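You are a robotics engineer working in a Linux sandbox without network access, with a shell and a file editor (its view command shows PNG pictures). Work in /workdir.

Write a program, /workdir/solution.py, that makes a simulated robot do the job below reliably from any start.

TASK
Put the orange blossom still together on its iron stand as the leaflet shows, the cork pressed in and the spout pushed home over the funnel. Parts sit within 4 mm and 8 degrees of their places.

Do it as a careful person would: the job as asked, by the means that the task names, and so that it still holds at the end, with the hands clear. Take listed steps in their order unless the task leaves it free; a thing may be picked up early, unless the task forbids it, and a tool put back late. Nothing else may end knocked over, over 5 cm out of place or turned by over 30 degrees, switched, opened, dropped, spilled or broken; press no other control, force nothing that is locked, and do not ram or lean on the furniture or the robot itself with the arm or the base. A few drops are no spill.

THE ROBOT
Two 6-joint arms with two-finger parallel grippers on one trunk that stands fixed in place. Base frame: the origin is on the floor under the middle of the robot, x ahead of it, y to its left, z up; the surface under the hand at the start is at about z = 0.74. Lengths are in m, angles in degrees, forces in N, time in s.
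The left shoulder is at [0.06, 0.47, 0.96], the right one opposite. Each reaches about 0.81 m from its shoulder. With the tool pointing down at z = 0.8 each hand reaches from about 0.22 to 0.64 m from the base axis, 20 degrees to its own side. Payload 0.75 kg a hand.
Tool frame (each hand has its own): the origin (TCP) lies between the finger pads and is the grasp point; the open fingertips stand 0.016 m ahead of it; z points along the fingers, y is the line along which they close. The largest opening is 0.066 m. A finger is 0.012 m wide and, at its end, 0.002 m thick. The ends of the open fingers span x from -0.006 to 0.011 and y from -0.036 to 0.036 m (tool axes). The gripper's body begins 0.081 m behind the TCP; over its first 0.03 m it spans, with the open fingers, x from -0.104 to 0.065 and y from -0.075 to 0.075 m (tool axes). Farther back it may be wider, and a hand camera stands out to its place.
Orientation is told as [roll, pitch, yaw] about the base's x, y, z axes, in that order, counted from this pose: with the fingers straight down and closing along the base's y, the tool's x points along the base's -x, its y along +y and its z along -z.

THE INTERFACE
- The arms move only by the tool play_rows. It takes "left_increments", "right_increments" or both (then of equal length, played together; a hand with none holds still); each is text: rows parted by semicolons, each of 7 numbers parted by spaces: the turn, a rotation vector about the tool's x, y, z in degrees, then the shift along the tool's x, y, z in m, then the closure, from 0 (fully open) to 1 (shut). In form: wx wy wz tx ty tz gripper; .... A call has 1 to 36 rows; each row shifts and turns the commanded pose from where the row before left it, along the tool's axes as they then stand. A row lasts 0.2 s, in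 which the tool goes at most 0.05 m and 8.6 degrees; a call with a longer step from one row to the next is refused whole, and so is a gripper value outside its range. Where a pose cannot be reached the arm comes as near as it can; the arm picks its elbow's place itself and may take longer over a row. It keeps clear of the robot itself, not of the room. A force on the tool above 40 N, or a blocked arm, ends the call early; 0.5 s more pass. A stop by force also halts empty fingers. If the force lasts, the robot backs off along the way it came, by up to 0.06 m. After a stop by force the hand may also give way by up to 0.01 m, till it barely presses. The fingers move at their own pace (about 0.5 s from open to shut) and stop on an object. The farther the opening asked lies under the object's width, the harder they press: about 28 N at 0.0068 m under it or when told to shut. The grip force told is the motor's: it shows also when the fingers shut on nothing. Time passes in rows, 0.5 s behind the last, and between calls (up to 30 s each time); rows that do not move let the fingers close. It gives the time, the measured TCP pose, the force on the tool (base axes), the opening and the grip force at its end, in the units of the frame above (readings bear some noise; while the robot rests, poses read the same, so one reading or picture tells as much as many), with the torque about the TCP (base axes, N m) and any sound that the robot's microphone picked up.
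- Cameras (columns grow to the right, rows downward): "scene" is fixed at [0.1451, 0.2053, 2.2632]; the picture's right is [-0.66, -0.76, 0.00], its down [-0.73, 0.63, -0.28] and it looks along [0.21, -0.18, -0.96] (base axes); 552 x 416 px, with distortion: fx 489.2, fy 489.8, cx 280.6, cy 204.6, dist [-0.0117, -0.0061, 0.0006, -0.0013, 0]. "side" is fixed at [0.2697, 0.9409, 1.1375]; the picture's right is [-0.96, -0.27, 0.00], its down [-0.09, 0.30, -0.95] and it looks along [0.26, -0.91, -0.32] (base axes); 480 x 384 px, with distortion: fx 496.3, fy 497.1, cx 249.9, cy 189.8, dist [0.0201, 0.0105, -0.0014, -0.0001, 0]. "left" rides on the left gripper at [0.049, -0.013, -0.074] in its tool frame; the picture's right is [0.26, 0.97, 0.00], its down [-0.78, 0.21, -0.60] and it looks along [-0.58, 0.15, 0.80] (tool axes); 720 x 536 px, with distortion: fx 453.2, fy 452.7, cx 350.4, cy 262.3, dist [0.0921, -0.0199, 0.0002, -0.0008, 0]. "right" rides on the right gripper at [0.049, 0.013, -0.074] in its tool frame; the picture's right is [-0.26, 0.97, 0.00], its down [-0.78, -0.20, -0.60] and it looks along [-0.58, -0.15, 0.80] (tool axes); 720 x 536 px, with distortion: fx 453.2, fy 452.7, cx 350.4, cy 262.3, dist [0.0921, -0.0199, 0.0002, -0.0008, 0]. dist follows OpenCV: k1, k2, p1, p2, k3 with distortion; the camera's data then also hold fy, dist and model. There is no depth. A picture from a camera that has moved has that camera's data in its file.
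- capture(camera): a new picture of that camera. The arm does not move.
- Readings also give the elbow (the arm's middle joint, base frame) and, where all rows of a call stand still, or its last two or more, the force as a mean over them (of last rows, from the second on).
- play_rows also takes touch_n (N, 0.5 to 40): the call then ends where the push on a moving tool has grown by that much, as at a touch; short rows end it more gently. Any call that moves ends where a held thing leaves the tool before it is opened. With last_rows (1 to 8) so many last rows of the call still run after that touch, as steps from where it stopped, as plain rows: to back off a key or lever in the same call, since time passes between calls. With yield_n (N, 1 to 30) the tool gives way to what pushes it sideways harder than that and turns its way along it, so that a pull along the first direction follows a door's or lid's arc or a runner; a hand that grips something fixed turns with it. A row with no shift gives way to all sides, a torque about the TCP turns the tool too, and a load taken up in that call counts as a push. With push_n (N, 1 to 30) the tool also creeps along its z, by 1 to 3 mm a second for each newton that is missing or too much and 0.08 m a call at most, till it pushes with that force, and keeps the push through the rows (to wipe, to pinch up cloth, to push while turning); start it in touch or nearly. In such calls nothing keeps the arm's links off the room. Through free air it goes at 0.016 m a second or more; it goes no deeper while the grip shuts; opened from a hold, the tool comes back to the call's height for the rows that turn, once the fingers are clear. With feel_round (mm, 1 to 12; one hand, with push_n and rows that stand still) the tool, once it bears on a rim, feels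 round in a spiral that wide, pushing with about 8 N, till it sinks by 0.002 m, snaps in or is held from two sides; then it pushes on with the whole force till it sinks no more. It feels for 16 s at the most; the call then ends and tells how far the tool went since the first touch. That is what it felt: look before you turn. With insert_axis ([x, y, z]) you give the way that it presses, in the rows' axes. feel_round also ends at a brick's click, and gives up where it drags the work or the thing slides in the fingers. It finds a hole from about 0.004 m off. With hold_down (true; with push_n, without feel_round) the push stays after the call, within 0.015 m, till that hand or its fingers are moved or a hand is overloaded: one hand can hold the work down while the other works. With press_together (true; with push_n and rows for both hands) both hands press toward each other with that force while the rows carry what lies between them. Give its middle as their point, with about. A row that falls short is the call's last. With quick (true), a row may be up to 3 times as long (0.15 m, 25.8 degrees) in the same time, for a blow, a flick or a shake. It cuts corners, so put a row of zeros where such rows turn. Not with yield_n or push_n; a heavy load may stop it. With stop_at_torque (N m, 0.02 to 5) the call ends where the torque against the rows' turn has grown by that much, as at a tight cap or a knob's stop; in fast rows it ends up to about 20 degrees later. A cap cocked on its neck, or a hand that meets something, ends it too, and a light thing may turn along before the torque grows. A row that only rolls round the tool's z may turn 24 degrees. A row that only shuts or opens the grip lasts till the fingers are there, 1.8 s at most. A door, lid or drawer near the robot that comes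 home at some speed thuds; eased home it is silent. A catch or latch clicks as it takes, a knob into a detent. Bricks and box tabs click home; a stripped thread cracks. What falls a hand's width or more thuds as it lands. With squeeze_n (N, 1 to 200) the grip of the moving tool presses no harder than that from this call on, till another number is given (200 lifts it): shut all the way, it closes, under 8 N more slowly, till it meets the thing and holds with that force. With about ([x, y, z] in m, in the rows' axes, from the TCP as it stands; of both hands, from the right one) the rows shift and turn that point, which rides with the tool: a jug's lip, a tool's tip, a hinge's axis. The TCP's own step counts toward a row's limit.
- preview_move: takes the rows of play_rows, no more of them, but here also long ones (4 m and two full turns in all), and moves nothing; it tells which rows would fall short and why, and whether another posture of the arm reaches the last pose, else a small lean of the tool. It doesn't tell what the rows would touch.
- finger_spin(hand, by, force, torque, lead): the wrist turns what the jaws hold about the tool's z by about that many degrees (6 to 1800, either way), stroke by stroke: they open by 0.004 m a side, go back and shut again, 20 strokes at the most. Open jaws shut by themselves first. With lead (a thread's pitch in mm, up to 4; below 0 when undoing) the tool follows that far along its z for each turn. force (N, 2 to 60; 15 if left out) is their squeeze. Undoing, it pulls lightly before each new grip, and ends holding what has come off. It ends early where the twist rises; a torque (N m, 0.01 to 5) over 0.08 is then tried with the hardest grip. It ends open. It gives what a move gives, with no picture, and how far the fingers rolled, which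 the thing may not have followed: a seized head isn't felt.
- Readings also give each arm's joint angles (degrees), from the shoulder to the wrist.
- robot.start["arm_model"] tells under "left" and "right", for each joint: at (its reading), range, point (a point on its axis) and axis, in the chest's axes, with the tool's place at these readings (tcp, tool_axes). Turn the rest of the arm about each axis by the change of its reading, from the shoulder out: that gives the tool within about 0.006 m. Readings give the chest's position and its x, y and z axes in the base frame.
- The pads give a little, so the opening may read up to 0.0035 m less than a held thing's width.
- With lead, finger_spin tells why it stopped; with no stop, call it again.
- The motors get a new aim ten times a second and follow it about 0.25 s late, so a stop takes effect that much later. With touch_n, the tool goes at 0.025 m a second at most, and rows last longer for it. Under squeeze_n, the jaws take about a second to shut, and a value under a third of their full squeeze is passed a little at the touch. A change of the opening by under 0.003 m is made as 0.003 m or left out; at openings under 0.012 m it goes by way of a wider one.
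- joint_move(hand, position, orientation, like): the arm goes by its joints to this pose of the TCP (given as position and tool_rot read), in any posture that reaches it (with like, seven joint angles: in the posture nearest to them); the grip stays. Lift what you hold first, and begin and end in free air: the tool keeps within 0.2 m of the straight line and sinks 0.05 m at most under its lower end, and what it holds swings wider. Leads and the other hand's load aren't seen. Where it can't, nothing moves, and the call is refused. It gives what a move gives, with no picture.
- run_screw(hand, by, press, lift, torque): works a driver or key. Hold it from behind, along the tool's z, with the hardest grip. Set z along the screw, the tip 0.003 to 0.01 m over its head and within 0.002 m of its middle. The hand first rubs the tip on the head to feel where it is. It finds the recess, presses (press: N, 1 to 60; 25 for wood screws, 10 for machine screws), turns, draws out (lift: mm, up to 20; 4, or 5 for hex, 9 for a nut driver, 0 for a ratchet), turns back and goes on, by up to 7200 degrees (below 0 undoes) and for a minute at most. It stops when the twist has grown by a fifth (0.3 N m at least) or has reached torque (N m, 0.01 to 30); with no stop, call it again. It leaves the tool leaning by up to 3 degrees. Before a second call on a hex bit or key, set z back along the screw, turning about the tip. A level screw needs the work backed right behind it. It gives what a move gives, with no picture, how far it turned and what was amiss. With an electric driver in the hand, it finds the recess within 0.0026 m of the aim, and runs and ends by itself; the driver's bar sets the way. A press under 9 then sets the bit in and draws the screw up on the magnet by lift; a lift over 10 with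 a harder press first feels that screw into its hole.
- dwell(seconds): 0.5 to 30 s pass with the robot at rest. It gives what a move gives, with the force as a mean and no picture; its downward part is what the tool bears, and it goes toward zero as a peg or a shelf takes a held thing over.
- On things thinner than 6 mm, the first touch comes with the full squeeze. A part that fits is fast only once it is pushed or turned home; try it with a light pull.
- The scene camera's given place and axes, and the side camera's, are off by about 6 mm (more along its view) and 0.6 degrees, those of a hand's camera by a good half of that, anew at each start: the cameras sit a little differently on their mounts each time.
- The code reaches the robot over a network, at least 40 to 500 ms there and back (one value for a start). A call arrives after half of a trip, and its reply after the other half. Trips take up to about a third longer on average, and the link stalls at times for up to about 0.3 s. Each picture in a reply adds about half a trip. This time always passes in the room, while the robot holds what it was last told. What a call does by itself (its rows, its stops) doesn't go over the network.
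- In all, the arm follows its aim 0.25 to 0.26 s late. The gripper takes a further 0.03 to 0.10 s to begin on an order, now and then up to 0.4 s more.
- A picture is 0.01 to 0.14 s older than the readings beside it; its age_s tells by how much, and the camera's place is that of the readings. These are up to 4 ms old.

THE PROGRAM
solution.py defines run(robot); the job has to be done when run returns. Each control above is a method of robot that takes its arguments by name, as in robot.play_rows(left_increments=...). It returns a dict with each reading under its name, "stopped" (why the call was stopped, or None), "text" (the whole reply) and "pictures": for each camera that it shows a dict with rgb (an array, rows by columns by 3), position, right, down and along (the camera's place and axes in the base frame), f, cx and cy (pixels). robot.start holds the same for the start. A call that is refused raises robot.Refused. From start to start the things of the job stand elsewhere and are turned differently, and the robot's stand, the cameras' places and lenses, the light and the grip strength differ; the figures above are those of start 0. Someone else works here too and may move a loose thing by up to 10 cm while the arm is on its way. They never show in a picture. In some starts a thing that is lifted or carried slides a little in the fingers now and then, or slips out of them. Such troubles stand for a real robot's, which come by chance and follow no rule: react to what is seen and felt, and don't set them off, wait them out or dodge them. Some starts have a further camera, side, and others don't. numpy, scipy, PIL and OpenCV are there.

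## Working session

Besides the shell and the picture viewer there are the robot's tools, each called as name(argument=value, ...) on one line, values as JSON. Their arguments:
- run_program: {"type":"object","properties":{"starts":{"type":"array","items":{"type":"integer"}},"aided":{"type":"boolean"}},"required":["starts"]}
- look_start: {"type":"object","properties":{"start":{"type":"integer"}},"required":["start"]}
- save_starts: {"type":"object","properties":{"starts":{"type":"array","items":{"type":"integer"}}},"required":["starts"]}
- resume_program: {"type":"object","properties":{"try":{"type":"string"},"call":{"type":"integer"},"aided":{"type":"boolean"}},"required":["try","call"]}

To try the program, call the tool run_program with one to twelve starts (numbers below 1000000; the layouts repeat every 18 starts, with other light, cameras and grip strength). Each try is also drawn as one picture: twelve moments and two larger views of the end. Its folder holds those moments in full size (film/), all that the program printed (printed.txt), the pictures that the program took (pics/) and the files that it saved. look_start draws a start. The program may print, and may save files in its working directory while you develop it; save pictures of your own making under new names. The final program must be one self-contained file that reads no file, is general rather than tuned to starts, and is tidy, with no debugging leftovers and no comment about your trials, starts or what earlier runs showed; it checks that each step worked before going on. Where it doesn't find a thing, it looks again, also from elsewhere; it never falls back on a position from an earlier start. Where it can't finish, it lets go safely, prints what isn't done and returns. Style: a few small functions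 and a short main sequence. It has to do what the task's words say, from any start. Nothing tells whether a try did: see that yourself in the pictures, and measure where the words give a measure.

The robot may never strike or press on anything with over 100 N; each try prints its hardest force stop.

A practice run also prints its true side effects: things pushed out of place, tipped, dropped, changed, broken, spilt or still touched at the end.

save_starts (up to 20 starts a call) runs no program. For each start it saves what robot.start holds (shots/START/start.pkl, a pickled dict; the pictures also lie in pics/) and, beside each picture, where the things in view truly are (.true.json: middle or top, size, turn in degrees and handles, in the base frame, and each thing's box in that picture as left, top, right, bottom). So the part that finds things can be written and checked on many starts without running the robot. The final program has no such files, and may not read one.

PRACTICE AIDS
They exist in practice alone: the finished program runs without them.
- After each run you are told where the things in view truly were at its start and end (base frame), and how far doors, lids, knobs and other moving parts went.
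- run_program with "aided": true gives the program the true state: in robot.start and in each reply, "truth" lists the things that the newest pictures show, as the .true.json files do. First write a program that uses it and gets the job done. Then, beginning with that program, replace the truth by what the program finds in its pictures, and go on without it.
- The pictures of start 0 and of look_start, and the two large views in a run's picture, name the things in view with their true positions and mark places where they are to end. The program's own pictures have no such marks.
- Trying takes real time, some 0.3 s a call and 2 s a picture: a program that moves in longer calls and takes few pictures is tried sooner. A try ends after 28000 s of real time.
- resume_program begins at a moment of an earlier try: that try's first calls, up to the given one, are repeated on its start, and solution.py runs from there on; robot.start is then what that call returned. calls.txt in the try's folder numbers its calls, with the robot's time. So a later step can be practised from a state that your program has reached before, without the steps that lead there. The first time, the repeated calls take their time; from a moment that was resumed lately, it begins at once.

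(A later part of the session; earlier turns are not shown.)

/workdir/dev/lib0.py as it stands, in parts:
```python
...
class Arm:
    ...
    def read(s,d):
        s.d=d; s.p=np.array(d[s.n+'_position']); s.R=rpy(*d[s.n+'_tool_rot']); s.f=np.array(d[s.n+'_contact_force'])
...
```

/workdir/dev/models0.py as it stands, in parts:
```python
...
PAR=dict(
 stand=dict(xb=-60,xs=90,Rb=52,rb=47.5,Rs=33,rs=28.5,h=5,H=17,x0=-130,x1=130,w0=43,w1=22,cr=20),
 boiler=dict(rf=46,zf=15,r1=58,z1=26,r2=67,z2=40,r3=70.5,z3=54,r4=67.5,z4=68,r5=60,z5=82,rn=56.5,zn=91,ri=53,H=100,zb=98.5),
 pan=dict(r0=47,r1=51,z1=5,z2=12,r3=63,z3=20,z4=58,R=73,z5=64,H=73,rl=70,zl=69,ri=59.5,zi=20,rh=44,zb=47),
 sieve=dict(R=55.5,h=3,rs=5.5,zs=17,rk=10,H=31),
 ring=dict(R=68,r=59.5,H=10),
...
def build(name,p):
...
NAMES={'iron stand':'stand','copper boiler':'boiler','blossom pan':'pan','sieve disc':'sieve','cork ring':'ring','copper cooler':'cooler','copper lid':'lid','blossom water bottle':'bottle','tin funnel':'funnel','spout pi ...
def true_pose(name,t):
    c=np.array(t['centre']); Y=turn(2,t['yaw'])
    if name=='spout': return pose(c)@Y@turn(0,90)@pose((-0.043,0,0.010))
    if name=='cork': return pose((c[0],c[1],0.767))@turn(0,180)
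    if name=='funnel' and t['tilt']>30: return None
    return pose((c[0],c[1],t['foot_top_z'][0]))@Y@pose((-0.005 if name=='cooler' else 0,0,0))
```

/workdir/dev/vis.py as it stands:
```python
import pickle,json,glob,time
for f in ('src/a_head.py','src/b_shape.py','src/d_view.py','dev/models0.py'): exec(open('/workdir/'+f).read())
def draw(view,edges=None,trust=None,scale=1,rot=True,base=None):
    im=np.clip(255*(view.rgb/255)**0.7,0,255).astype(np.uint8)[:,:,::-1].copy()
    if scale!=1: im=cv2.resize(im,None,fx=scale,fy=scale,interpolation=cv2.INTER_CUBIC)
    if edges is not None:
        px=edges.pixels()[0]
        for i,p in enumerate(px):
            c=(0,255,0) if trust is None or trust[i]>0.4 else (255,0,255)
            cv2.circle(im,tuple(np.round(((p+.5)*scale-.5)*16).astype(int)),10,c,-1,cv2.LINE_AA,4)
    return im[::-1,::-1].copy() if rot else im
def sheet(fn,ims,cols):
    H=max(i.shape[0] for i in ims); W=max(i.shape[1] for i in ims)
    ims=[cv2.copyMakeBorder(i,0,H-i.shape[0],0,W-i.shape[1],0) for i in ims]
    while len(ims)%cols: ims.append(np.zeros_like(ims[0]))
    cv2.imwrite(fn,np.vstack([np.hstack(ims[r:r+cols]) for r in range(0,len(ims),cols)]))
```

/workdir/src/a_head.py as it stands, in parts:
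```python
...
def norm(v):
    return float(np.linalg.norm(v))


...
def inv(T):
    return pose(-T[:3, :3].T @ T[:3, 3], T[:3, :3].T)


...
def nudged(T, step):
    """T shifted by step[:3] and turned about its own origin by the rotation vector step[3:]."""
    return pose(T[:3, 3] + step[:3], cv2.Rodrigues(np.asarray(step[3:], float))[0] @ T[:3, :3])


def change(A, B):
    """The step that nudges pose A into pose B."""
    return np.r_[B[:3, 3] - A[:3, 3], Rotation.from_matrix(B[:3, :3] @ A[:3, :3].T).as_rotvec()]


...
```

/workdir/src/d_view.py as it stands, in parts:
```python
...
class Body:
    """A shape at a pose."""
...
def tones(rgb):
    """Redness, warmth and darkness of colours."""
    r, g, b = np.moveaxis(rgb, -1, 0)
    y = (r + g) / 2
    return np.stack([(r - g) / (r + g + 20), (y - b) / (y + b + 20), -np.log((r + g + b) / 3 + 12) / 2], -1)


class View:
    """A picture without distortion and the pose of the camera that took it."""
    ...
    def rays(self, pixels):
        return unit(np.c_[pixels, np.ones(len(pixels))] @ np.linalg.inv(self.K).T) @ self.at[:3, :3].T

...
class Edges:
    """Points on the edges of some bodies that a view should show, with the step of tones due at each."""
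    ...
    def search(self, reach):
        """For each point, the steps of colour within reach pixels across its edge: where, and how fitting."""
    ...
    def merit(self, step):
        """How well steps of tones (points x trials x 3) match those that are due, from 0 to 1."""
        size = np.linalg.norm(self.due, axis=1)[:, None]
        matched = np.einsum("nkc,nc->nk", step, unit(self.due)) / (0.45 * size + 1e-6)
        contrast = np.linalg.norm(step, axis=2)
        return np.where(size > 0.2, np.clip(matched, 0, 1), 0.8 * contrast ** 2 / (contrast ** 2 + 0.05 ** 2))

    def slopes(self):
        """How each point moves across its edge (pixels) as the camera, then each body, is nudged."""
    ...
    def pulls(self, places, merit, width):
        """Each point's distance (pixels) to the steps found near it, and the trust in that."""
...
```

```bash
cd /workdir && ls d | tr '\n' ' '; ls start0/pics; python3 -c "
import pickle
D=pickle.load(open('d/db.pkl','rb'))
k='s8_00_boiler'
print(D[k]['truth'][0]); print({a:b for a,b in D[k]['pic'].items() if a!='rgb'}); print(D[k]['read'])
"
```

```text
db.pkl s10_00_all.png s10_01_boiler.png s10_02_pan.png s10_03_pan.png s10_04_ring.png s10_05_disc.png s10_06_disc.png s10_07_pipe.png s10_08_stand.png s10_09_lid.png s10_10_bottle.png s10_11_cooler.png s10_12_cooler.png s10_13_cooler.png s10_14_stand.png s10_15_stand.png s13_00_all.png s13_01_boiler.png s13_02_pan.png s13_03_disc.png s13_04_pipe.png s13_05_stand.png s13_06_grip.png s13_07_grip.png s13_08_grip.png s13_09_grip.png s13_10_grip.png s13_11_lid.png s13_12_stopper.png s13_13_funnel.png s13_14_funnel.png s13_15_bottle.png s13_16_bottle.png s13_17_cooler.png s13_18_cooler.png s13_19_cooler.png s13_20_grip.png s13_21_grip.png s13_22_grip.png s13_23_grip.png s13_24_grip.png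 s14_00_all.png s14_01_boiler.png s14_02_pan.png s14_03_pan.png s14_04_ring.png s14_05_disc.png s14_06_pipe.png s14_07_stand.png s14_08_lid.png s14_09_bottle.png s14_10_cooler.png s14_11_cooler.png s14_12_cooler.png s14_13_stand.png s14_14_stand.png s5_00_all.png s5_01_boiler.png s5_02_pan.png s5_03_pan.png s5_04_ring.png s5_05_disc.png s5_06_disc.png s5_07_pipe.png s5_08_stand.png s5_09_stand.png s5_10_lid.png s5_11_funnel.png s5_12_bottle.png s5_13_cooler.png s5_14_cooler.png s5_15_cooler.png s5_16_stand.png s6_00_all.png s6_01_boiler.png s6_02_pan.png s6_03_disc.png s6_04_pipe.png s6_05_stand.png s6_06_grip.png s6_07_grip.png s6_08_grip.png s6_09_grip.png s6_10_grip.png s6_11_lid.png s6_12_stopper.png s6_13_stopper.png s6_14_funnel.png s6_15_funnel.png s6_16_bottle.png s6_17_bottle.png s6_18_cooler.png s6_19_cooler.png s6_20_cooler.png s6_21_grip.png s6_22_grip.png s6_23_grip.png s6_24_grip.png s6_25_grip.png s8_00_boiler.png s8_01_boiler.png s8_02_pan.png s8_03_ring.png s8_04_ring.png s8_05_sieve.png s8_06_sieve.png s8_07_spout.png s8_08_spout.png s8_09_spout.png s8_10_spout.png s8_11_funnel.png s8_12_lid.png s8_13_lid.png s8_14_cork.png s8_15_cork.png s8_16_sblock.png s8_17_fblock.png s8_18_bottle.png s8_19_bottle.png s8_20_cooler.png s8_21_cooler.png s8_22_cooler.png s8_23_stand.png s8_24_stand.png s9_00_all.png s9_01_boiler.png s9_02_pan.png s9_03_pan.png s9_04_ring.png s9_05_disc.png s9_06_disc.png s9_07_pipe.png s9_08_stand.png s9_09_lid.png s9_10_bottle.png s9_11_cooler.png s9_12_cooler.png s9_13_cooler.png s9_14_stand.png s9_15_stand.png 000_left.json
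000_left.png
000_right.json
000_right.png
000_scene.json
000_scene.png
000_side.json
000_side.png
{'name': 'iron stand', 'centre': [0.62, -0.06, 0.748], 'size': [0.26, 0.127, 0.017], 'yaw': 101.0, 'tilt': 0, 'foot_top_z': [0.74, 0.757]}
{'position': array([0.3775, 0.4126, 1.0534]), 'right': array([-0.1719,  0.9842,  0.044 ]), 'down': array([0.9116, 0.142 , 0.3856]), 'along': array([ 0.3733,  0.1064, -0.9216]), 'f': 453.2, 'cx': 350.4, 'cy': 262.3, 'fy': 452.7, 'dist': array([ 0.0921, -0.0199,  0.0002, -0.0008,  0.    ]), 'model': 'radial', 'age_s': 0.049}
{'stopped': None, 'text': "clock: 5.8\nleft_position: [0.4071, 0.4224, 0.97]\nleft_tool_rot: [-1.1, 14.2, -4.8]\nleft_contact_force: [-0.8, -0.2, 1.5]\nleft_mean force: [-0.69, -0.1, 1.12]\nleft_torque: [-0.03, -0.09, 0.05]\nleft_finger_gap: 0.0659\nleft_gripper_force: 0.0\nleft_joint angles: [6.9, 10.0, 0.0, 95.8, 1.6, 88.4, 1.9]\nleft_elbow: [0.17, 0.4571, 1.2449]\nright_position: [0.3015, -0.4499, 1.0779]\nright_tool_rot: [0.4, 0.5, 0.1]\nright_contact_force: [4.5, 0.7, 2.2]\nright_mean force: [4.33, 0.67, 1.61]\nright_torque: [0.01, -0.1, -0.03]\nright_finger_gap: 0.0659\nright_gripper_force: 0.0\nright_joint angles: [4.4, -21.7, 0.0, 108.4, 0.4, 93.7, 4.3]\nright_elbow: [0.0048, -0.4741, 1.2611]\nleft joints allow a turn about the tool's z of: [170.0, -170.0]\nchest position: [0.0001, 0.0002, 0.96]\nchest axes: [[1.0, 0.0, 0.0], [0.0, 1.0, 0.0], [0.0, 0.0, 1.0]]", 'clock': 5.8, 'left_position': [0.4071, 0.4224, 0.97], 'left_tool_rot': [-1.1, 14.2, -4.8], 'left_contact_force': [-0.8, -0.2, 1.5], 'left_mean force': [-0.69, -0.1, 1.12], 'left_torque': [-0.03, -0.09, 0.05], 'left_finger_gap': 0.0659, 'left_gripper_force': 0.0, 'left_joint angles': [6.9, 10.0, 0.0, 95.8, 1.6, 88.4, 1.9], 'left_elbow': [0.17, 0.4571, 1.2449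], 'right_position': [0.3015, -0.4499, 1.0779], 'right_tool_rot': [0.4, 0.5, 0.1], 'right_contact_force': [4.5, 0.7, 2.2], 'right_mean force': [4.33, 0.67, 1.61], 'right_torque': [0.01, -0.1, -0.03], 'right_finger_gap': 0.0659, 'right_gripper_force': 0.0, 'right_joint angles': [4.4, -21.7, 0.0, 108.4, 0.4, 93.7, 4.3], 'right_elbow': [0.0048, -0.4741, 1.2611], "left joints allow a turn about the tool's z of": [170.0, -170.0], 'chest position': [0.0001, 0.0002, 0.96], 'chest axes': [[1.0, 0.0, 0.0], [0.0, 1.0, 0.0], [0.0, 0.0, 1.0]]}
```

View /workdir/start0/pics/000_scene.png

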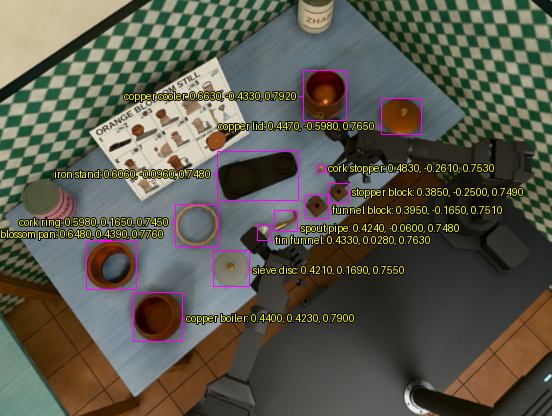

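View /workdir/start0/pics/000_side.png

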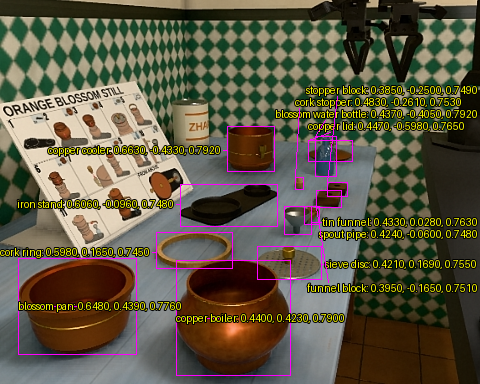

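```bash
cd /workdir && cat > dev/t1.py <<'EOF'
exec(open('/workdir/dev/vis.py').read())
import sys
D=pickle.load(open('d/db.pkl','rb'))
SH={n:build(n,p) for n,p in PAR.items()}
ims=[]
for k in sys.argv[1:]:
    e=D[k]; v=View(e['pic'])
    B=[Body(SH[NAMES[t['name']]],true_pose(NAMES[t['name']],t)) for t in e['truth'] if t['name'] in NAMES and true_pose(NAMES[t['name']],t) is not None]
    t0=time.time(); E=Edges(v,B); print(k,len(E.local),time.time()-t0)
    ims.append(draw(v,E))
sheet('v/o.png',ims,2)
EOF
python3 dev/t1.py s8_01_boiler s8_02_pan s8_21_cooler s8_08_spout
```

```text
s8_01_boiler 1562 0.01956319808959961
s8_02_pan 1435 0.013232946395874023
s8_21_cooler 802 0.016633033752441406
s8_08_spout 1981 0.02547001838684082
```

View /workdir/v/o.png

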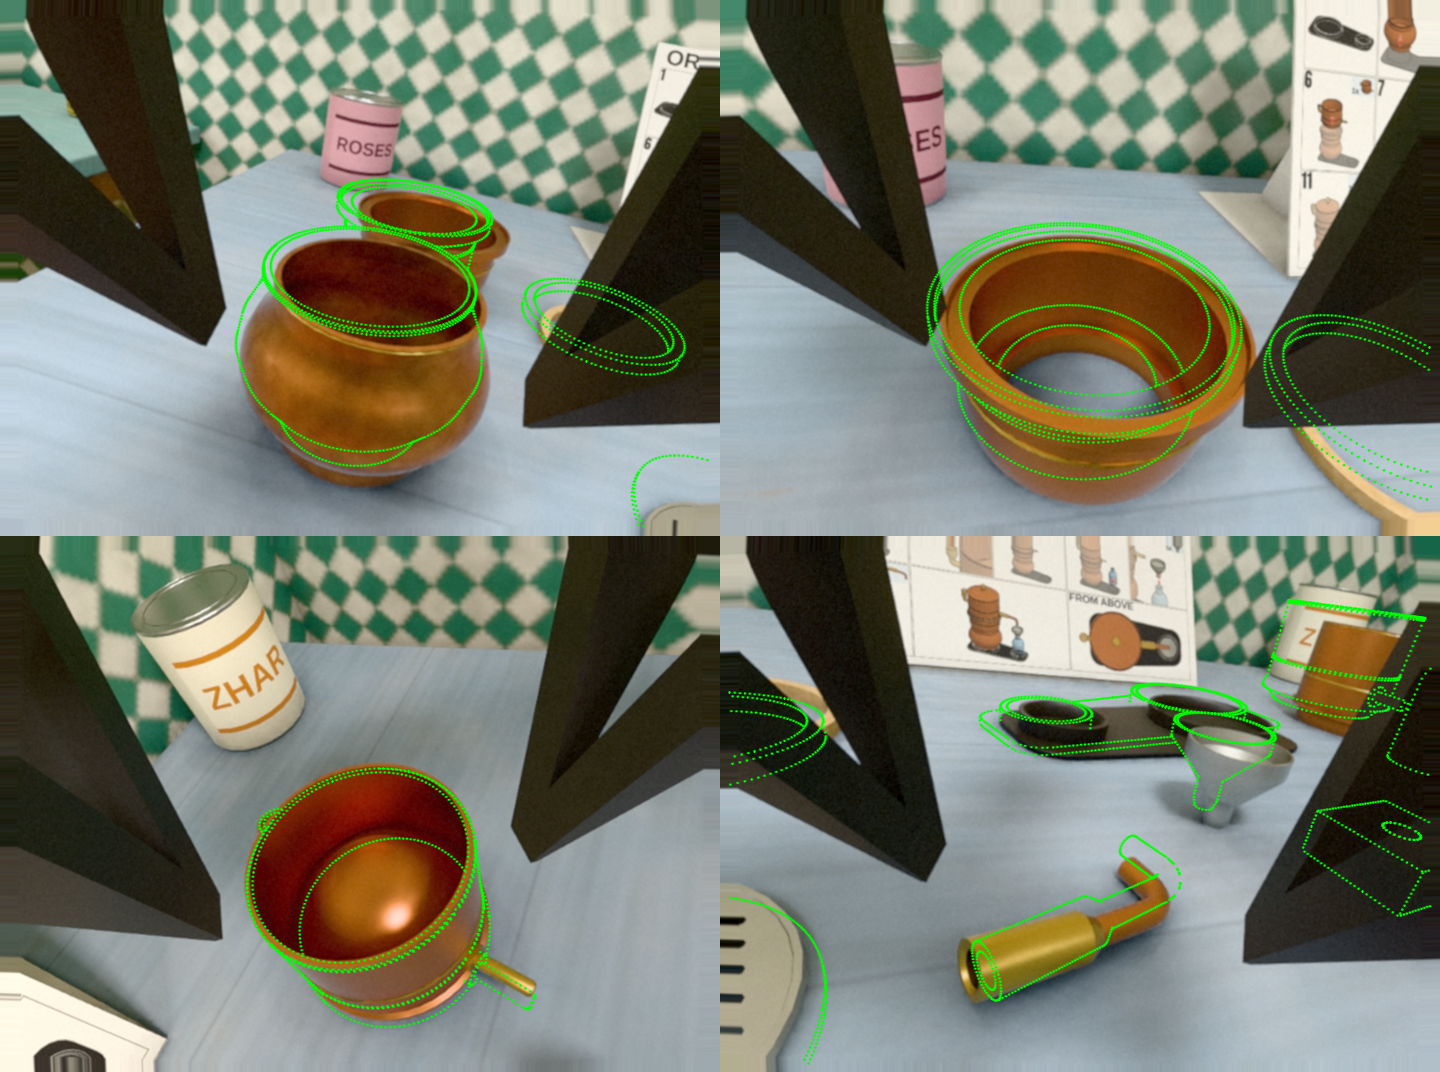

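```bash
cd /workdir && cat >> src/d_view.py <<'EOF'

    def shifts(self, reach, count):
        """The best few shifts of the whole picture (pixels) that lay the points on fitting steps of colour."""
        pixels, normals = self.pixels()
        blur = max(1.0, reach / 24)
        tone = cv2.GaussianBlur(tones(self.view.rgb), (0, 0), blur)
        line = np.arange(-reach, reach + 1e-6, 1.5 * blur)
        grid = np.stack(np.meshgrid(line, line), -1).reshape(-1, 2)
        sides = [np.float32(pixels[:, None] + grid + d * blur * normals[:, None]) for d in (-1.5, 1.5)]
        before, after = (cv2.remap(tone, s[..., 0], s[..., 1], cv2.INTER_LINEAR, borderMode=cv2.BORDER_REPLICATE)
                         for s in sides)
        weights = np.minimum(np.linalg.norm(self.due, axis=1) + 0.15, 0.6)
        score = np.float32(weights @ self.merit(after - before) / weights.sum()).reshape(len(line), -1)
        peaks = np.flatnonzero(score >= cv2.dilate(score, np.ones((5, 5), np.uint8)))
        return grid[peaks[np.argsort(-score.ravel()[peaks])[:count]]]


def spread(shift, degrees):
    """Standard deviations of a pose along and about the base's axes."""
    return np.r_[np.broadcast_to(shift, 3), np.radians(np.broadcast_to(degrees, 3))]


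def refine(sights, priors, widths=(6, 4, 2.5, 1.5, 1)):
    """Moves the views and bodies that have priors (pose, spread) till their edges lie on those in the pictures.

    A sight is a view, the bodies to look for in it and others that may hide them."""
    free = list(priors)
    for width in widths:
        found = [e for e in (Edges(*sight, apart=max(4, width * 1.5)) for sight in sights) if len(e.local)]
        steps = [e.search(int(2 * width + 1)) for e in found]
        for _ in range(3):
            firmness = np.concatenate([priors[x][1] ** -2.0 for x in free])
            H, g = np.diag(firmness), firmness * np.concatenate([change(x.at, priors[x][0]) for x in free])
            for edges, step in zip(found, steps):
                gaps, trust = edges.pulls(*step, width)
                pick = np.array([[a is x for x in free] for a in (edges.view, *edges.bodies)], float)
                J = edges.slopes() @ np.kron(pick, np.eye(6))
                weighted = J.T * trust / (width + 0.5) ** 2
                H, g = H + weighted @ J, g + weighted @ gaps
            for x, step in zip(free, np.linalg.solve(H, g).reshape(-1, 6)):
                x.at = nudged(x.at, step)
    return np.linalg.inv(H)


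def agreement(view, body, others=()):
    """The share of a body's edges that the picture bears out, and how many pixels of them should show."""
    edges = Edges(view, [body], others)
    if not len(edges.local):
        return 0.0, 0
    weights = np.minimum(np.linalg.norm(edges.due, axis=1) + 0.15, 0.6)
    return float(weights @ edges.pulls(*edges.search(3), 1.2)[1] / weights.sum()), 4 * len(weights)
EOF
cat > dev/t2.py <<'EOF'
exec(open('/workdir/dev/vis.py').read())
import sys
D=pickle.load(open('d/db.pkl','rb'))
SH={n:build(n,p) for n,p in PAR.items()}
def swing(view,shift,at_px):
    a,b=view.rays(np.array([at_px,at_px+shift]))
    view.at=nudged(view.at,np.r_[0,0,0,np.cross(b,a)])
out={}
for k,e in D.items():
    if e['cam']=='scene': continue
    v=View(e['pic']); V0=v.at
    B={NAMES[t['name']]:Body(SH[NAMES[t['name']]],true_pose(NAMES[t['name']],t)) for t in e['truth'] if t['name'] in NAMES and true_pose(NAMES[t['name']],t) is not None}
    if not B: continue
    L=list(B.values()); t0=time.time()
    E=Edges(v,L,apart=10)
    if len(E.local)<10: continue
    best=None
    for s in E.shifts(60,3):
        v.at=V0; swing(v,s,E.pixels()[0].mean(0))
        refine([(v,L,())],{v:(V0,spread(0.01,4))})
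        E2=Edges(v,L); sc=E2.pulls(*E2.search(3),1.2)[1].mean()
        if best is None or sc>best[0]: best=sc,v.at
        v.at=V0
    v.at=best[1]; c=change(V0,v.at)
    print(k,round(best[0],2),(c[:3]*1000).round(1),np.degrees(c[3:]).round(1),round(time.time()-t0,2))
    out[k]=v.at
pickle.dump(out,open('d/cams0.pkl','wb'))
EOF
OMP_NUM_THREADS=1 python3 dev/t2.py
```

```text
s8_00_boiler 0.65 [ 4.4 -4.  -3.7] [ 0.8 -0.9  4.4] 0.57
s8_01_boiler 0.56 [ 5.6 -2.6  1.4] [-2.5 -0.9  4.1] 0.55
s8_02_pan 0.46 [10.8  6.5  2.5] [-2.   0.6  0.8] 0.5
s8_03_ring 0.53 [ 1.4  4.1 -7.8] [-0.2 -0.4  0.2] 0.44
s8_04_ring 0.53 [10.1 12.1  1.8] [-2.4  0.3 -1.6] 0.49
s8_05_sieve 0.35 [1.3 8.1 5.4] [-0.3  0.3  1.8] 0.47
s8_06_sieve 0.5 [-0.9 -3.7  1.9] [-1.1  1.3  4.4] 0.74
s8_07_spout 0.39 [-3.4 -5.4 -1.6] [-0.7 -1.8  2.4] 0.44
s8_08_spout 0.36 [-0.7 -7.1  4.3] [-1.   0.5  3.9] 0.69
s8_09_spout 0.31 [ 3.2 -3.8  2.5] [-0.8  0.2  3. ] 0.49
s8_10_spout 0.39 [-10.5  -4.9  -0.2] [-1.4 -1.6  4.6] 0.64
s8_11_funnel 0.33 [ 3.7 -2.4 -1. ] [-1.9 -0.1  3.1] 0.7
s8_12_lid 0.69 [ 7.5  3.4 -1.6] [ 0.2  1.5 -2.3] 0.35
s8_13_lid 0.39 [ 3.4  2.3 -2.3] [ 1.6 -0.1 -2.6] 0.47
s8_14_cork 0.44 [-0.9  1.8 -4.3] [ 0.6  0.  -2.7] 0.48
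s8_15_cork 0.41 [ 1.8  2.  -2.3] [ 1.2  0.7 -2.6] 0.78
s8_16_sblock 0.58 [-0.8  0.6 -4.7] [ 0.6  0.  -2.6] 0.48
s8_17_fblock 0.52 [-0.6  2.1 -4.3] [ 0.2  0.2 -2.4] 0.55
s8_18_bottle 0.5 [ 1.4  2.9 -3.2] [ 0.3  0.5 -2.2] 0.6
s8_19_bottle 0.39 [-3.4 -3.6  1.7] [ 1.8  1.2 -1.2] 0.59
s8_20_cooler 0.62 [ 2.6 -1.1  0.6] [ 1.8  0.8 -1.4] 0.59
s8_21_cooler 0.69 [3.3 0.1 0.3] [ 1.4  0.3 -2.1] 0.48
s8_22_cooler 0.57 [-0.6  0.7 -2.1] [ 1.3  0.8 -2.2] 0.72
s8_23_stand 0.48 [15.   6.4  3.1] [-0.2  3.2 -1.6] 0.47
s8_24_stand 0.39 [5.8 3.2 0.7] [ 0.3  1.7 -1.7] 0.51
s5_01_boiler 0.58 [-1.5 -2.8 -0.5] [ 0.5 -0.2 -0.3] 0.51
s5_02_pan 0.53 [ 9.6 -8.1  9.7] [0.2 2.8 2.4] 0.42
s5_03_pan 0.49 [ 1.7 -1.5 -1.8] [ 0.4  0.5 -0.8] 0.6
s5_04_ring 0.82 [-0.1 -0.6 -2.2] [ 0.3 -0.4 -1. ] 0.15
s5_05_disc 0.62 [-1.4  0.   0.4] [ 0.2 -0.2 -0.8] 0.43
s5_06_disc 0.49 [-1.3 -0.2 -0.9] [ 0.1 -0.2 -1.4] 0.65
s5_07_pipe 0.58 [-2.5 -7.   6.2] [2.6 0.3 0.5] 0.4
s5_08_stand 0.53 [ 2.9  1.  -6.1] [-0.6 -0.3 -0.9] 0.56
s5_09_stand 0.49 [  5.4  -3.5 -11. ] [-1.2 -0.5 -0.9] 0.53
s5_10_lid 0.55 [ 2.3 -1.2 -4.3] [-0.2  1.1 -1.1] 0.29
s5_11_funnel 0.56 [ 5.5 -3.3 -2.6] [-1.2  1.  -1. ] 0.54
s5_12_bottle 0.39 [8.6 4.6 1.6] [ 1.6 -0.3 -0.6] 0.71
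s5_13_cooler 0.61 [ 3.2  0.2 -2.3] [-0.5  1.7 -1.2] 0.51
s5_14_cooler 0.56 [ 4.  -5.1 -4.1] [-0.3  2.5  0.5] 0.49
s5_15_cooler 0.55 [ 2.6  0.4 -4.9] [ 0.7  1.8 -1. ] 0.7
s5_16_stand 0.46 [ 1.3  3.1 -8.9] [-1.4 -0.6 -1.1] 0.57
s9_01_boiler 0.55 [-0.7 -4.6  2.3] [0.4 0.8 2.2] 0.52
s9_02_pan 0.55 [ 5.3  1.1 11.6] [ 0.1  3.6 -0.5] 0.43
s9_03_pan 0.44 [-0.8  0.2  0.4] [-0.4  1.2  0.5] 0.58
s9_04_ring 0.54 [-0.9  0.8  1.4] [-0.2  1.   0.8] 0.49
s9_05_disc 0.53 [-3.1 -2.4  4.5] [0.5 1.  2.4] 0.54
s9_06_disc 0.56 [-4.4 -1.5  1.5] [-1.   1.7  1.2] 0.76
s9_07_pipe 0.42 [-4.6  4.6  2. ] [-2.3 -0.6  0.2] 0.49
s9_08_stand 0.5 [5.  1.5 6.9] [-0.8  3.4  1.9] 0.52
s9_09_lid 0.45 [-1.8  1.1  3.2] [-0.2 -2.4  0.4] 0.56
s9_10_bottle 0.43 [-11.2  -3.1  -0.3] [-1.8  0.5  0.4] 0.7
s9_11_cooler 0.55 [-5.2 -3.7  5.2] [-0.9 -2.3  1.9] 0.52
s9_12_cooler 0.58 [-10.    3.    6.8] [ 0.1 -1.9  1.7] 0.53
s9_13_cooler 0.49 [-3.4  0.5  7.4] [-0.2 -1.3  0.3] 0.75
s9_14_stand 0.48 [ 7.5 -1.8  2.7] [ 1.9  0.2 -0.1] 0.57
s9_15_stand 0.42 [-0.8  6.3  1. ] [ 1.7 -1.3  0.2] 0.63
s10_01_boiler 0.5 [-1.6 -5.2  5.1] [-2.9  1.   0.6] 0.47
s10_02_pan 0.52 [-0.4 -7.5  6.6] [-1.4  2.6  1.2] 0.44
s10_03_pan 0.47 [ 1.4  2.5 -0.1] [-2.7  1.4  0.5] 0.6
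s10_04_ring 0.62 [ 0.5 13.1  4.4] [-1.8  2.9 -2.5] 0.4
s10_05_disc 0.51 [-1.8  1.4  8.7] [-0.   3.2  1.8] 0.46
s10_06_disc 0.44 [8.7 2.6 2.1] [-2.6 -1.2  1.5] 0.72
s10_07_pipe 0.43 [0.5 0.8 9.3] [1.4 2.6 1.6] 0.5
s10_08_stand 0.44 [ 3.2  3.8 -9.5] [-0.6  1.4  0.9] 0.61
s10_09_lid 0.57 [-3.4  1.9  0.6] [-1.3 -2.6  1.5] 0.47
s10_10_bottle 0.5 [-18.8  -3.7  -2.3] [-3.   1.5  2.5] 0.75
s10_11_cooler 0.59 [-6.  -6.   2.2] [-1.2 -2.9  4. ] 0.53
s10_12_cooler 0.59 [-11.    2.3   5. ] [ 0.3 -3.1  2.7] 0.58
s10_13_cooler 0.4 [-8.  -0.6  3.6] [ 0.3 -2.  -1. ] 0.62
s10_14_stand 0.46 [-11.    8.8  -8.2] [ 0.7 -4.5  0.7] 0.56
s10_15_stand 0.41 [ 0.6  5.8 -5.7] [ 1.9 -2.4  2.1] 0.58
s14_01_boiler 0.6 [4.8 1.9 3.1] [ 2.9  0.4 -3.8] 0.57
s14_02_pan 0.53 [ 2.  -6.   4.8] [ 4.   1.2 -2.1] 0.32
s14_03_pan 0.43 [-4.9 -2.1  0.8] [ 2.1 -0.2 -3.9] 0.69
s14_04_ring 0.55 [ 1.  -9.7  0. ] [ 3.3 -0.2  1.1] 0.18
s14_05_disc 0.47 [4.2 4.8 6.1] [ 1.1  0.4 -2.9] 0.47
s14_06_pipe 0.46 [ 1.5  1.7 -1.3] [ 3.2 -2.  -3.6] 0.7
s14_07_stand 0.37 [ 11.    0.3 -10.3] [ 2.1 -1.5 -3.2] 0.47
s14_08_lid 0.54 [6.3 4.  0.7] [-1.1  0.5  0.2] 0.42
s14_09_bottle 0.3 [-5.6  6.2 -1.5] [-1.   0.7  1. ] 0.62
s14_10_cooler 0.57 [1.5 8.5 0.3] [-0.9 -0.8 -0.8] 0.55
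s14_11_cooler 0.54 [1.3 2.2 3.1] [-0.1 -1.   1. ] 0.56
s14_12_cooler 0.52 [-2.6  5.1  0.8] [-0.9 -0.3  0.1] 0.71
s14_13_stand 0.49 [20.6 12.8 15.3] [-2.2  4.1  1.4] 0.44
s14_14_stand 0.32 [-2.8 -1.4  1.5] [ 3.2 -1.7  3. ] 0.43
s6_01_boiler 0.25 [ 5.8 -0.   1.7] [-1.8 -2.6  1.4] 0.62
s6_02_pan 0.55 [ 8.8 -2.1  5.6] [-2.2 -1.   0.8] 0.46
s6_03_disc 0.54 [ 7.6 -0.9  6. ] [-1.9 -0.4  1.5] 0.76
s6_04_pipe 0.44 [5.7 0.4 2.9] [-0.3  0.9  1.7] 0.71
s6_05_stand 0.48 [ 4.9 -4.6  7.3] [0.8 0.2 2.6] 0.49
s6_06_grip 0.58 [ 8.8 -0.5  4.4] [-0.5  1.5  0.9] 0.42
s6_07_grip 0.6 [ 7.8 -0.5  2.8] [-0.3  1.3  0.8] 0.43
s6_08_grip 0.5 [ 6.8 -2.8  1.5] [0.2 1.  0.8] 0.43
s6_09_grip 0.35 [ 7.  -2.1  1.9] [-0.   1.1  0.9] 0.44
s6_10_grip 0.22 [-1.7 -0.3  2.5] [-0.4 -0.8  0.5] 0.45
s6_11_lid 0.36 [ 5.5 -1.2  4.5] [ 2.3  0.3 -3.8] 0.67
s6_12_stopper 0.6 [4.7 4.1 5.1] [ 2.   1.4 -4. ] 0.55
s6_13_stopper 0.52 [-0.8  3.9  2. ] [ 0.1  1.5 -4.1] 0.41
s6_14_funnel 0.44 [3.1 4.5 3.7] [ 0.4  1.6 -4.2] 0.57
s6_15_funnel 0.29 [-4.3  0.6 12.4] [ 0.9  2.1 -3.1] 0.67
s6_16_bottle 0.25 [1.  2.8 1.8] [-0.7  1.6 -2.6] 0.64
s6_17_bottle 0.29 [-11.4   4.7  -5.2] [ 1.7 -2.5 -2.9] 0.58
s6_18_cooler 0.3 [  7.1 -27.6 -17.2] [ 1.3 -6.1  2.1] 0.49
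s6_19_cooler 0.29 [  1.   -4.6 -20.3] [ 3.1 -7.1 -2.8] 0.56
s6_20_cooler 0.46 [ 2.5 -3.   6. ] [ 2.7  1.6 -2.6] 0.57
s6_21_grip 0.44 [ 5.3 -2.6  5.2] [ 1.5  2.5 -2.6] 0.6
s6_22_grip 0.35 [ 3.7 -5.3  6.7] [ 2.1  2.5 -2.3] 0.58
s6_23_grip 0.38 [ 9.3 -3.3  2.4] [ 1.8  2.7 -2.9] 0.6
s6_24_grip 0.25 [-1.   0.2 -3.1] [-0.1  1.1 -1.9] 0.6
s6_25_grip 0.26 [4.8 1.5 0.5] [ 0.8  1.5 -2.8] 0.57
s13_01_boiler 0.53 [ 0.6  2.6 -3.4] [ 1.8 -1.2  0.3] 0.41
s13_02_pan 0.48 [ 4.   3.6 -1.6] [1.2 0.5 1. ] 0.45
s13_03_disc 0.6 [ 0.8  2.  -2.1] [ 0.7 -1.7  0.3] 0.59
s13_04_pipe 0.46 [ 1.4  2.7 -1.2] [ 1.1 -0.5  0.9] 0.73
s13_05_stand 0.51 [-14.2  -3.3  -9.6] [ 0.6 -1.5  1.2] 0.37
s13_06_grip 0.5 [ 3.3 -6.5 -0.1] [-0.4  2.4 -0.7] 0.53
s13_07_grip 0.46 [ 3.9 -7.6 -0.1] [-0.2  2.4 -0.6] 0.51
s13_08_grip 0.36 [ 0.2 -2.5  2.5] [-1.2  2.  -0.9] 0.49
s13_09_grip 0.28 [-8.   7.9  5.8] [-2.9  0.7 -1.7] 0.51
s13_10_grip 0.28 [ 7.2 -5.3  7.6] [-1.1  3.7 -0.8] 0.48
s13_11_lid 0.44 [ -5.4 -10.3   2. ] [ 0.2  1.7 -6.1] 0.72
s13_12_stopper 0.64 [-1.9 -0.7 -1.1] [ 3.7  0.7 -4.2] 0.48
s13_13_funnel 0.41 [ 3.8  0.5 -1. ] [ 3.2  0.7 -4. ] 0.67
s13_14_funnel 0.36 [-1.  -1.9  1.1] [-0.3  3.6 -5.8] 0.72
s13_15_bottle 0.25 [-2.5 -4.5  8.8] [ 2.1 -1.7 -0.6] 0.75
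s13_16_bottle 0.27 [-5.6 -7.5 -2.2] [ 0.1  0.7 -6.1] 0.62
s13_17_cooler 0.43 [ -8.5  -0.7 -12.4] [ 2.1  0.3 -1.1] 0.46
s13_18_cooler 0.24 [-3.3 -5.1  6.2] [ 0.2  4.5 -5.1] 0.44
s13_19_cooler 0.65 [ -9.6 -12.7   1.4] [ 3.9  2.9 -3.5] 0.44
s13_20_grip 0.35 [-1.7 -3.9 10.9] [ 4.6  1.  -3. ] 0.44
s13_21_grip 0.31 [-3.8 -2.5  8.1] [ 4.2  0.4 -3. ] 0.44
s13_22_grip 0.22 [-7.3 -2.6  7.6] [ 4.3  0.1 -2.4] 0.42
s13_23_grip 0.23 [-1.   3.2  5.4] [ 2.9  1.4 -2.3] 0.44
s13_24_grip 0.28 [-4.5 -1.2  6.2] [ 3.8  0.7 -2.3] 0.43
```

```bash
cd /workdir && cat >> dev/vis.py <<'EOF'

def crop(view,edges,size=480,pad=15,rot=True,dots=True,gamma=0.7,px=None):
    P=edges.pixels()[0] if px is None else px
    c=(P.min(0)+P.max(0))/2; h=(P.max(0)-P.min(0)).max()/2+pad; s=size/(2*h)
    M=np.array([[s,0,size/2-s*c[0]],[0,s,size/2-s*c[1]]])
    im=np.clip(255*(view.rgb/255)**gamma,0,255).astype(np.uint8)[:,:,::-1]
    im=cv2.warpAffine(im,M,(size,size),flags=cv2.INTER_CUBIC)
    if dots:
        for p in edges.pixels()[0]:
            cv2.circle(im,tuple(np.round((M@[*p,1])*16).astype(int)),12,(0,255,0),-1,cv2.LINE_AA,4)
    return im[::-1,::-1].copy() if rot else im
def label(im,t):
    cv2.putText(im,t,(3,14),0,0.5,(0,255,255),1); return im
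EOF
cat > dev/t3.py <<'EOF'
exec(open('/workdir/dev/vis.py').read())
import sys
D=pickle.load(open('d/db.pkl','rb')); C=pickle.load(open('d/cams0.pkl','rb'))
SH={n:build(n,p) for n,p in PAR.items()}
name=sys.argv[1]; ims=[]
for k in sys.argv[2:]:
    e=D[k]; v=View(e['pic']); v.at=C[k]
    B={NAMES[t['name']]:Body(SH[NAMES[t['name']]],true_pose(NAMES[t['name']],t)) for t in e['truth'] if t['name'] in NAMES and true_pose(NAMES[t['name']],t) is not None}
    b=B.pop(name)
    refine([(v,[b],list(B.values()))],{b:(b.at,spread(0.01,(1,1,10)))})
    E=Edges(v,[b],list(B.values()),apart=5)
    ims.append(label(crop(v,E,700,dots=False),k)); ims.append(crop(v,E,700))
sheet('v/o.png',ims,2)
EOF
OMP_NUM_THREADS=1 python3 dev/t3.py boiler s8_01_boiler s5_01_boiler; cp v/o.png v/o1.png;  OMP_NUM_THREADS=1 python3 dev/t3.py pan s5_03_pan s5_02_pan
```

```text
(no output)
```

View /workdir/v/o1.png

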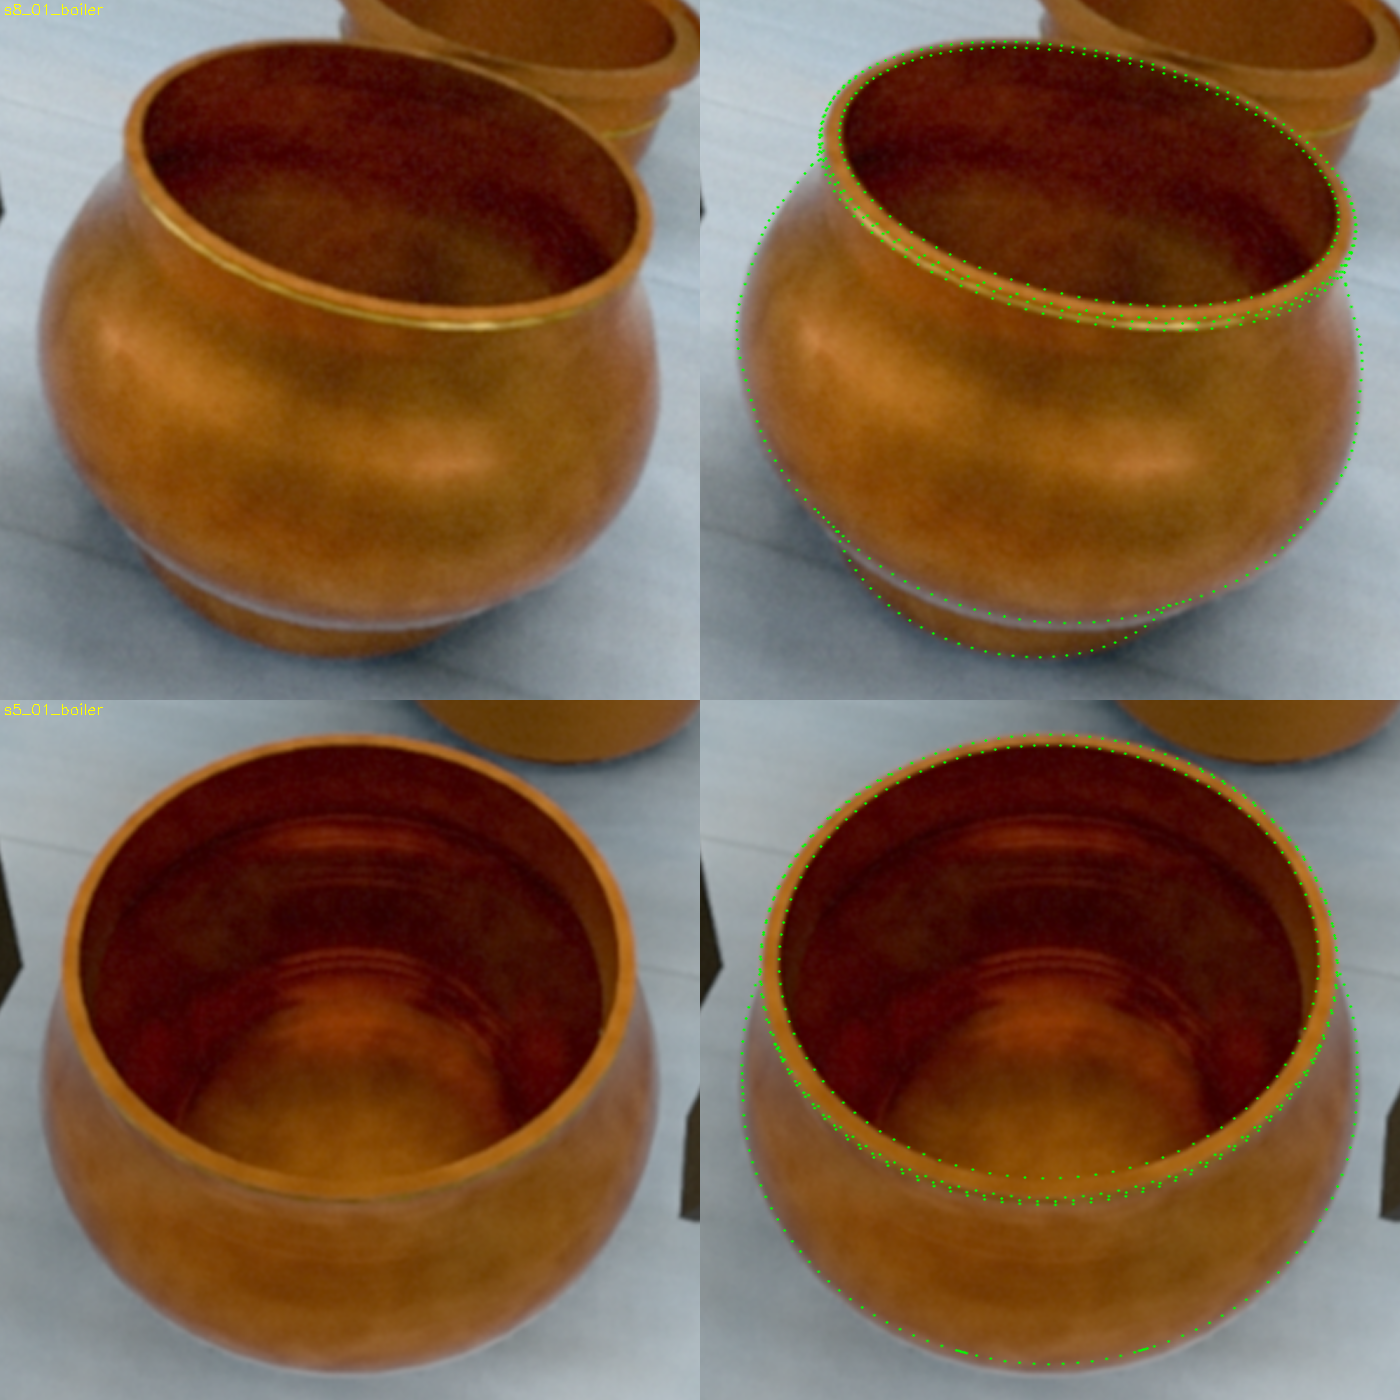

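View /workdir/v/o.png

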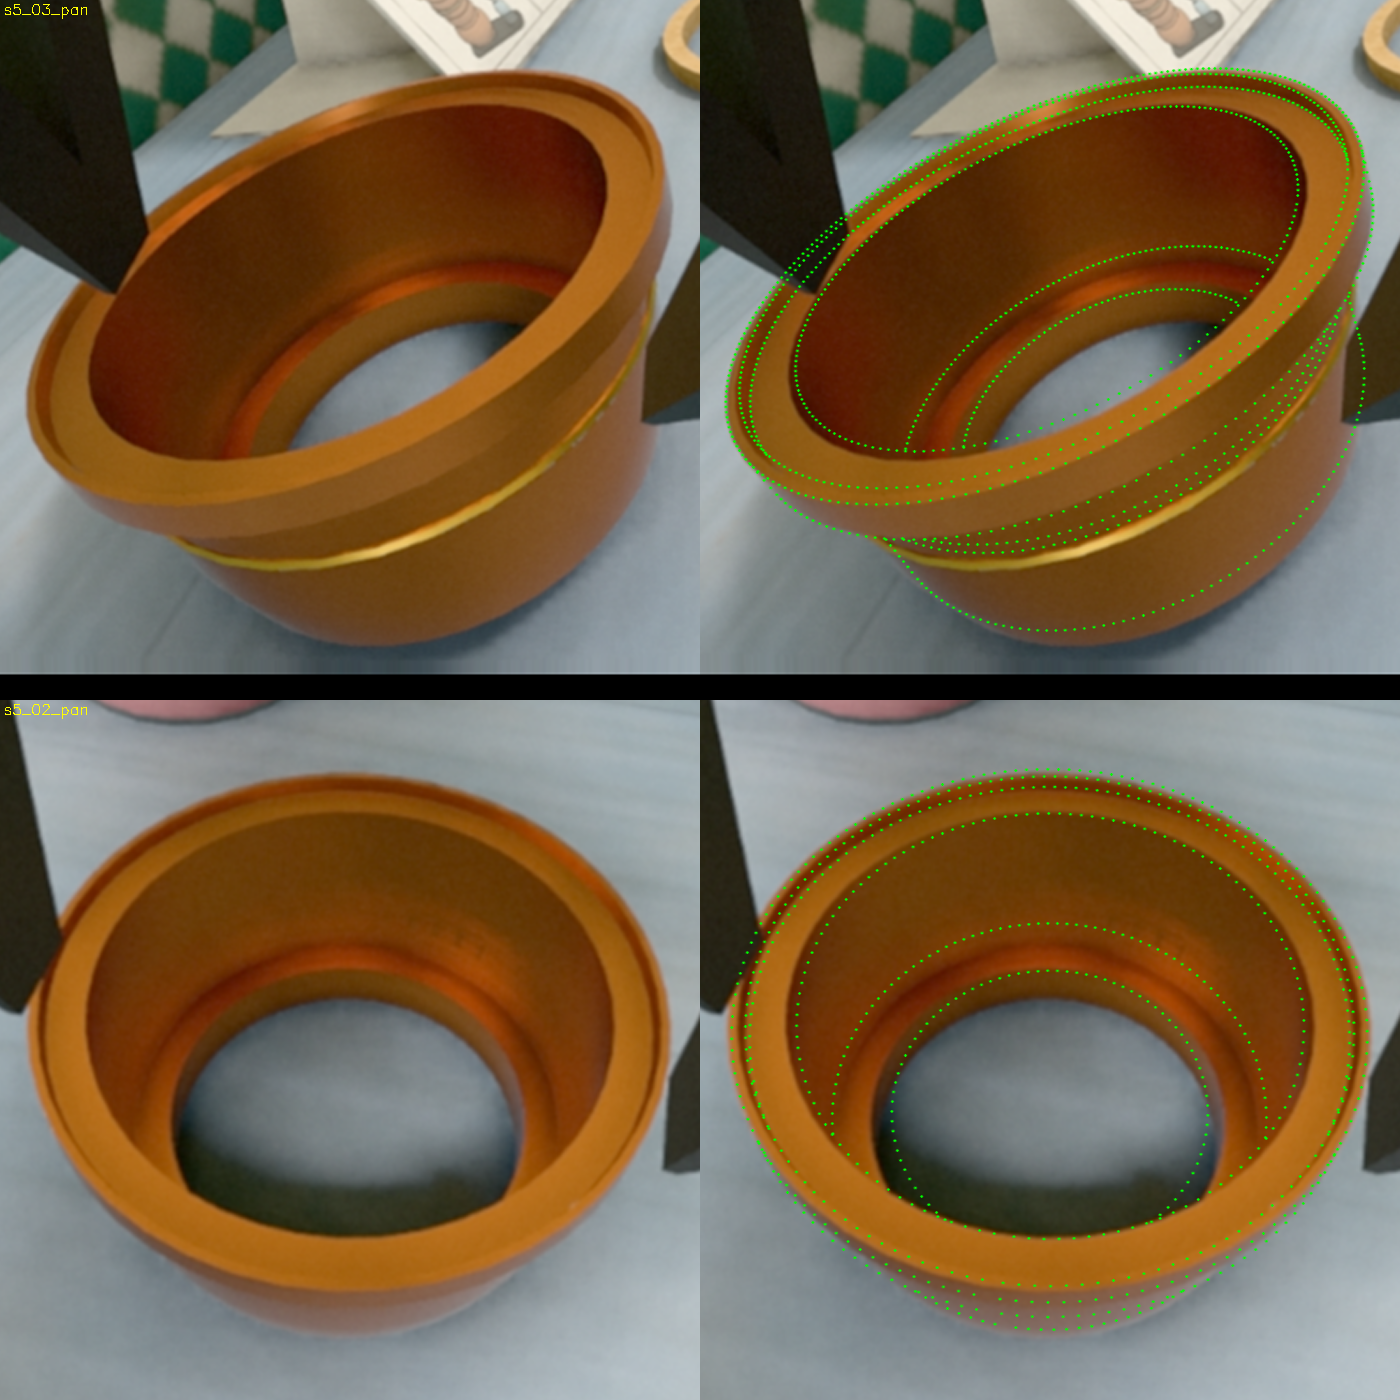

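```bash
cd /workdir && export OMP_NUM_THREADS=1 && python3 dev/t3.py cooler s5_15_cooler s8_22_cooler; cp v/o.png v/o1.png; python3 dev/t3.py stand s8_24_stand s5_09_stand
```

```text
(no output)
```

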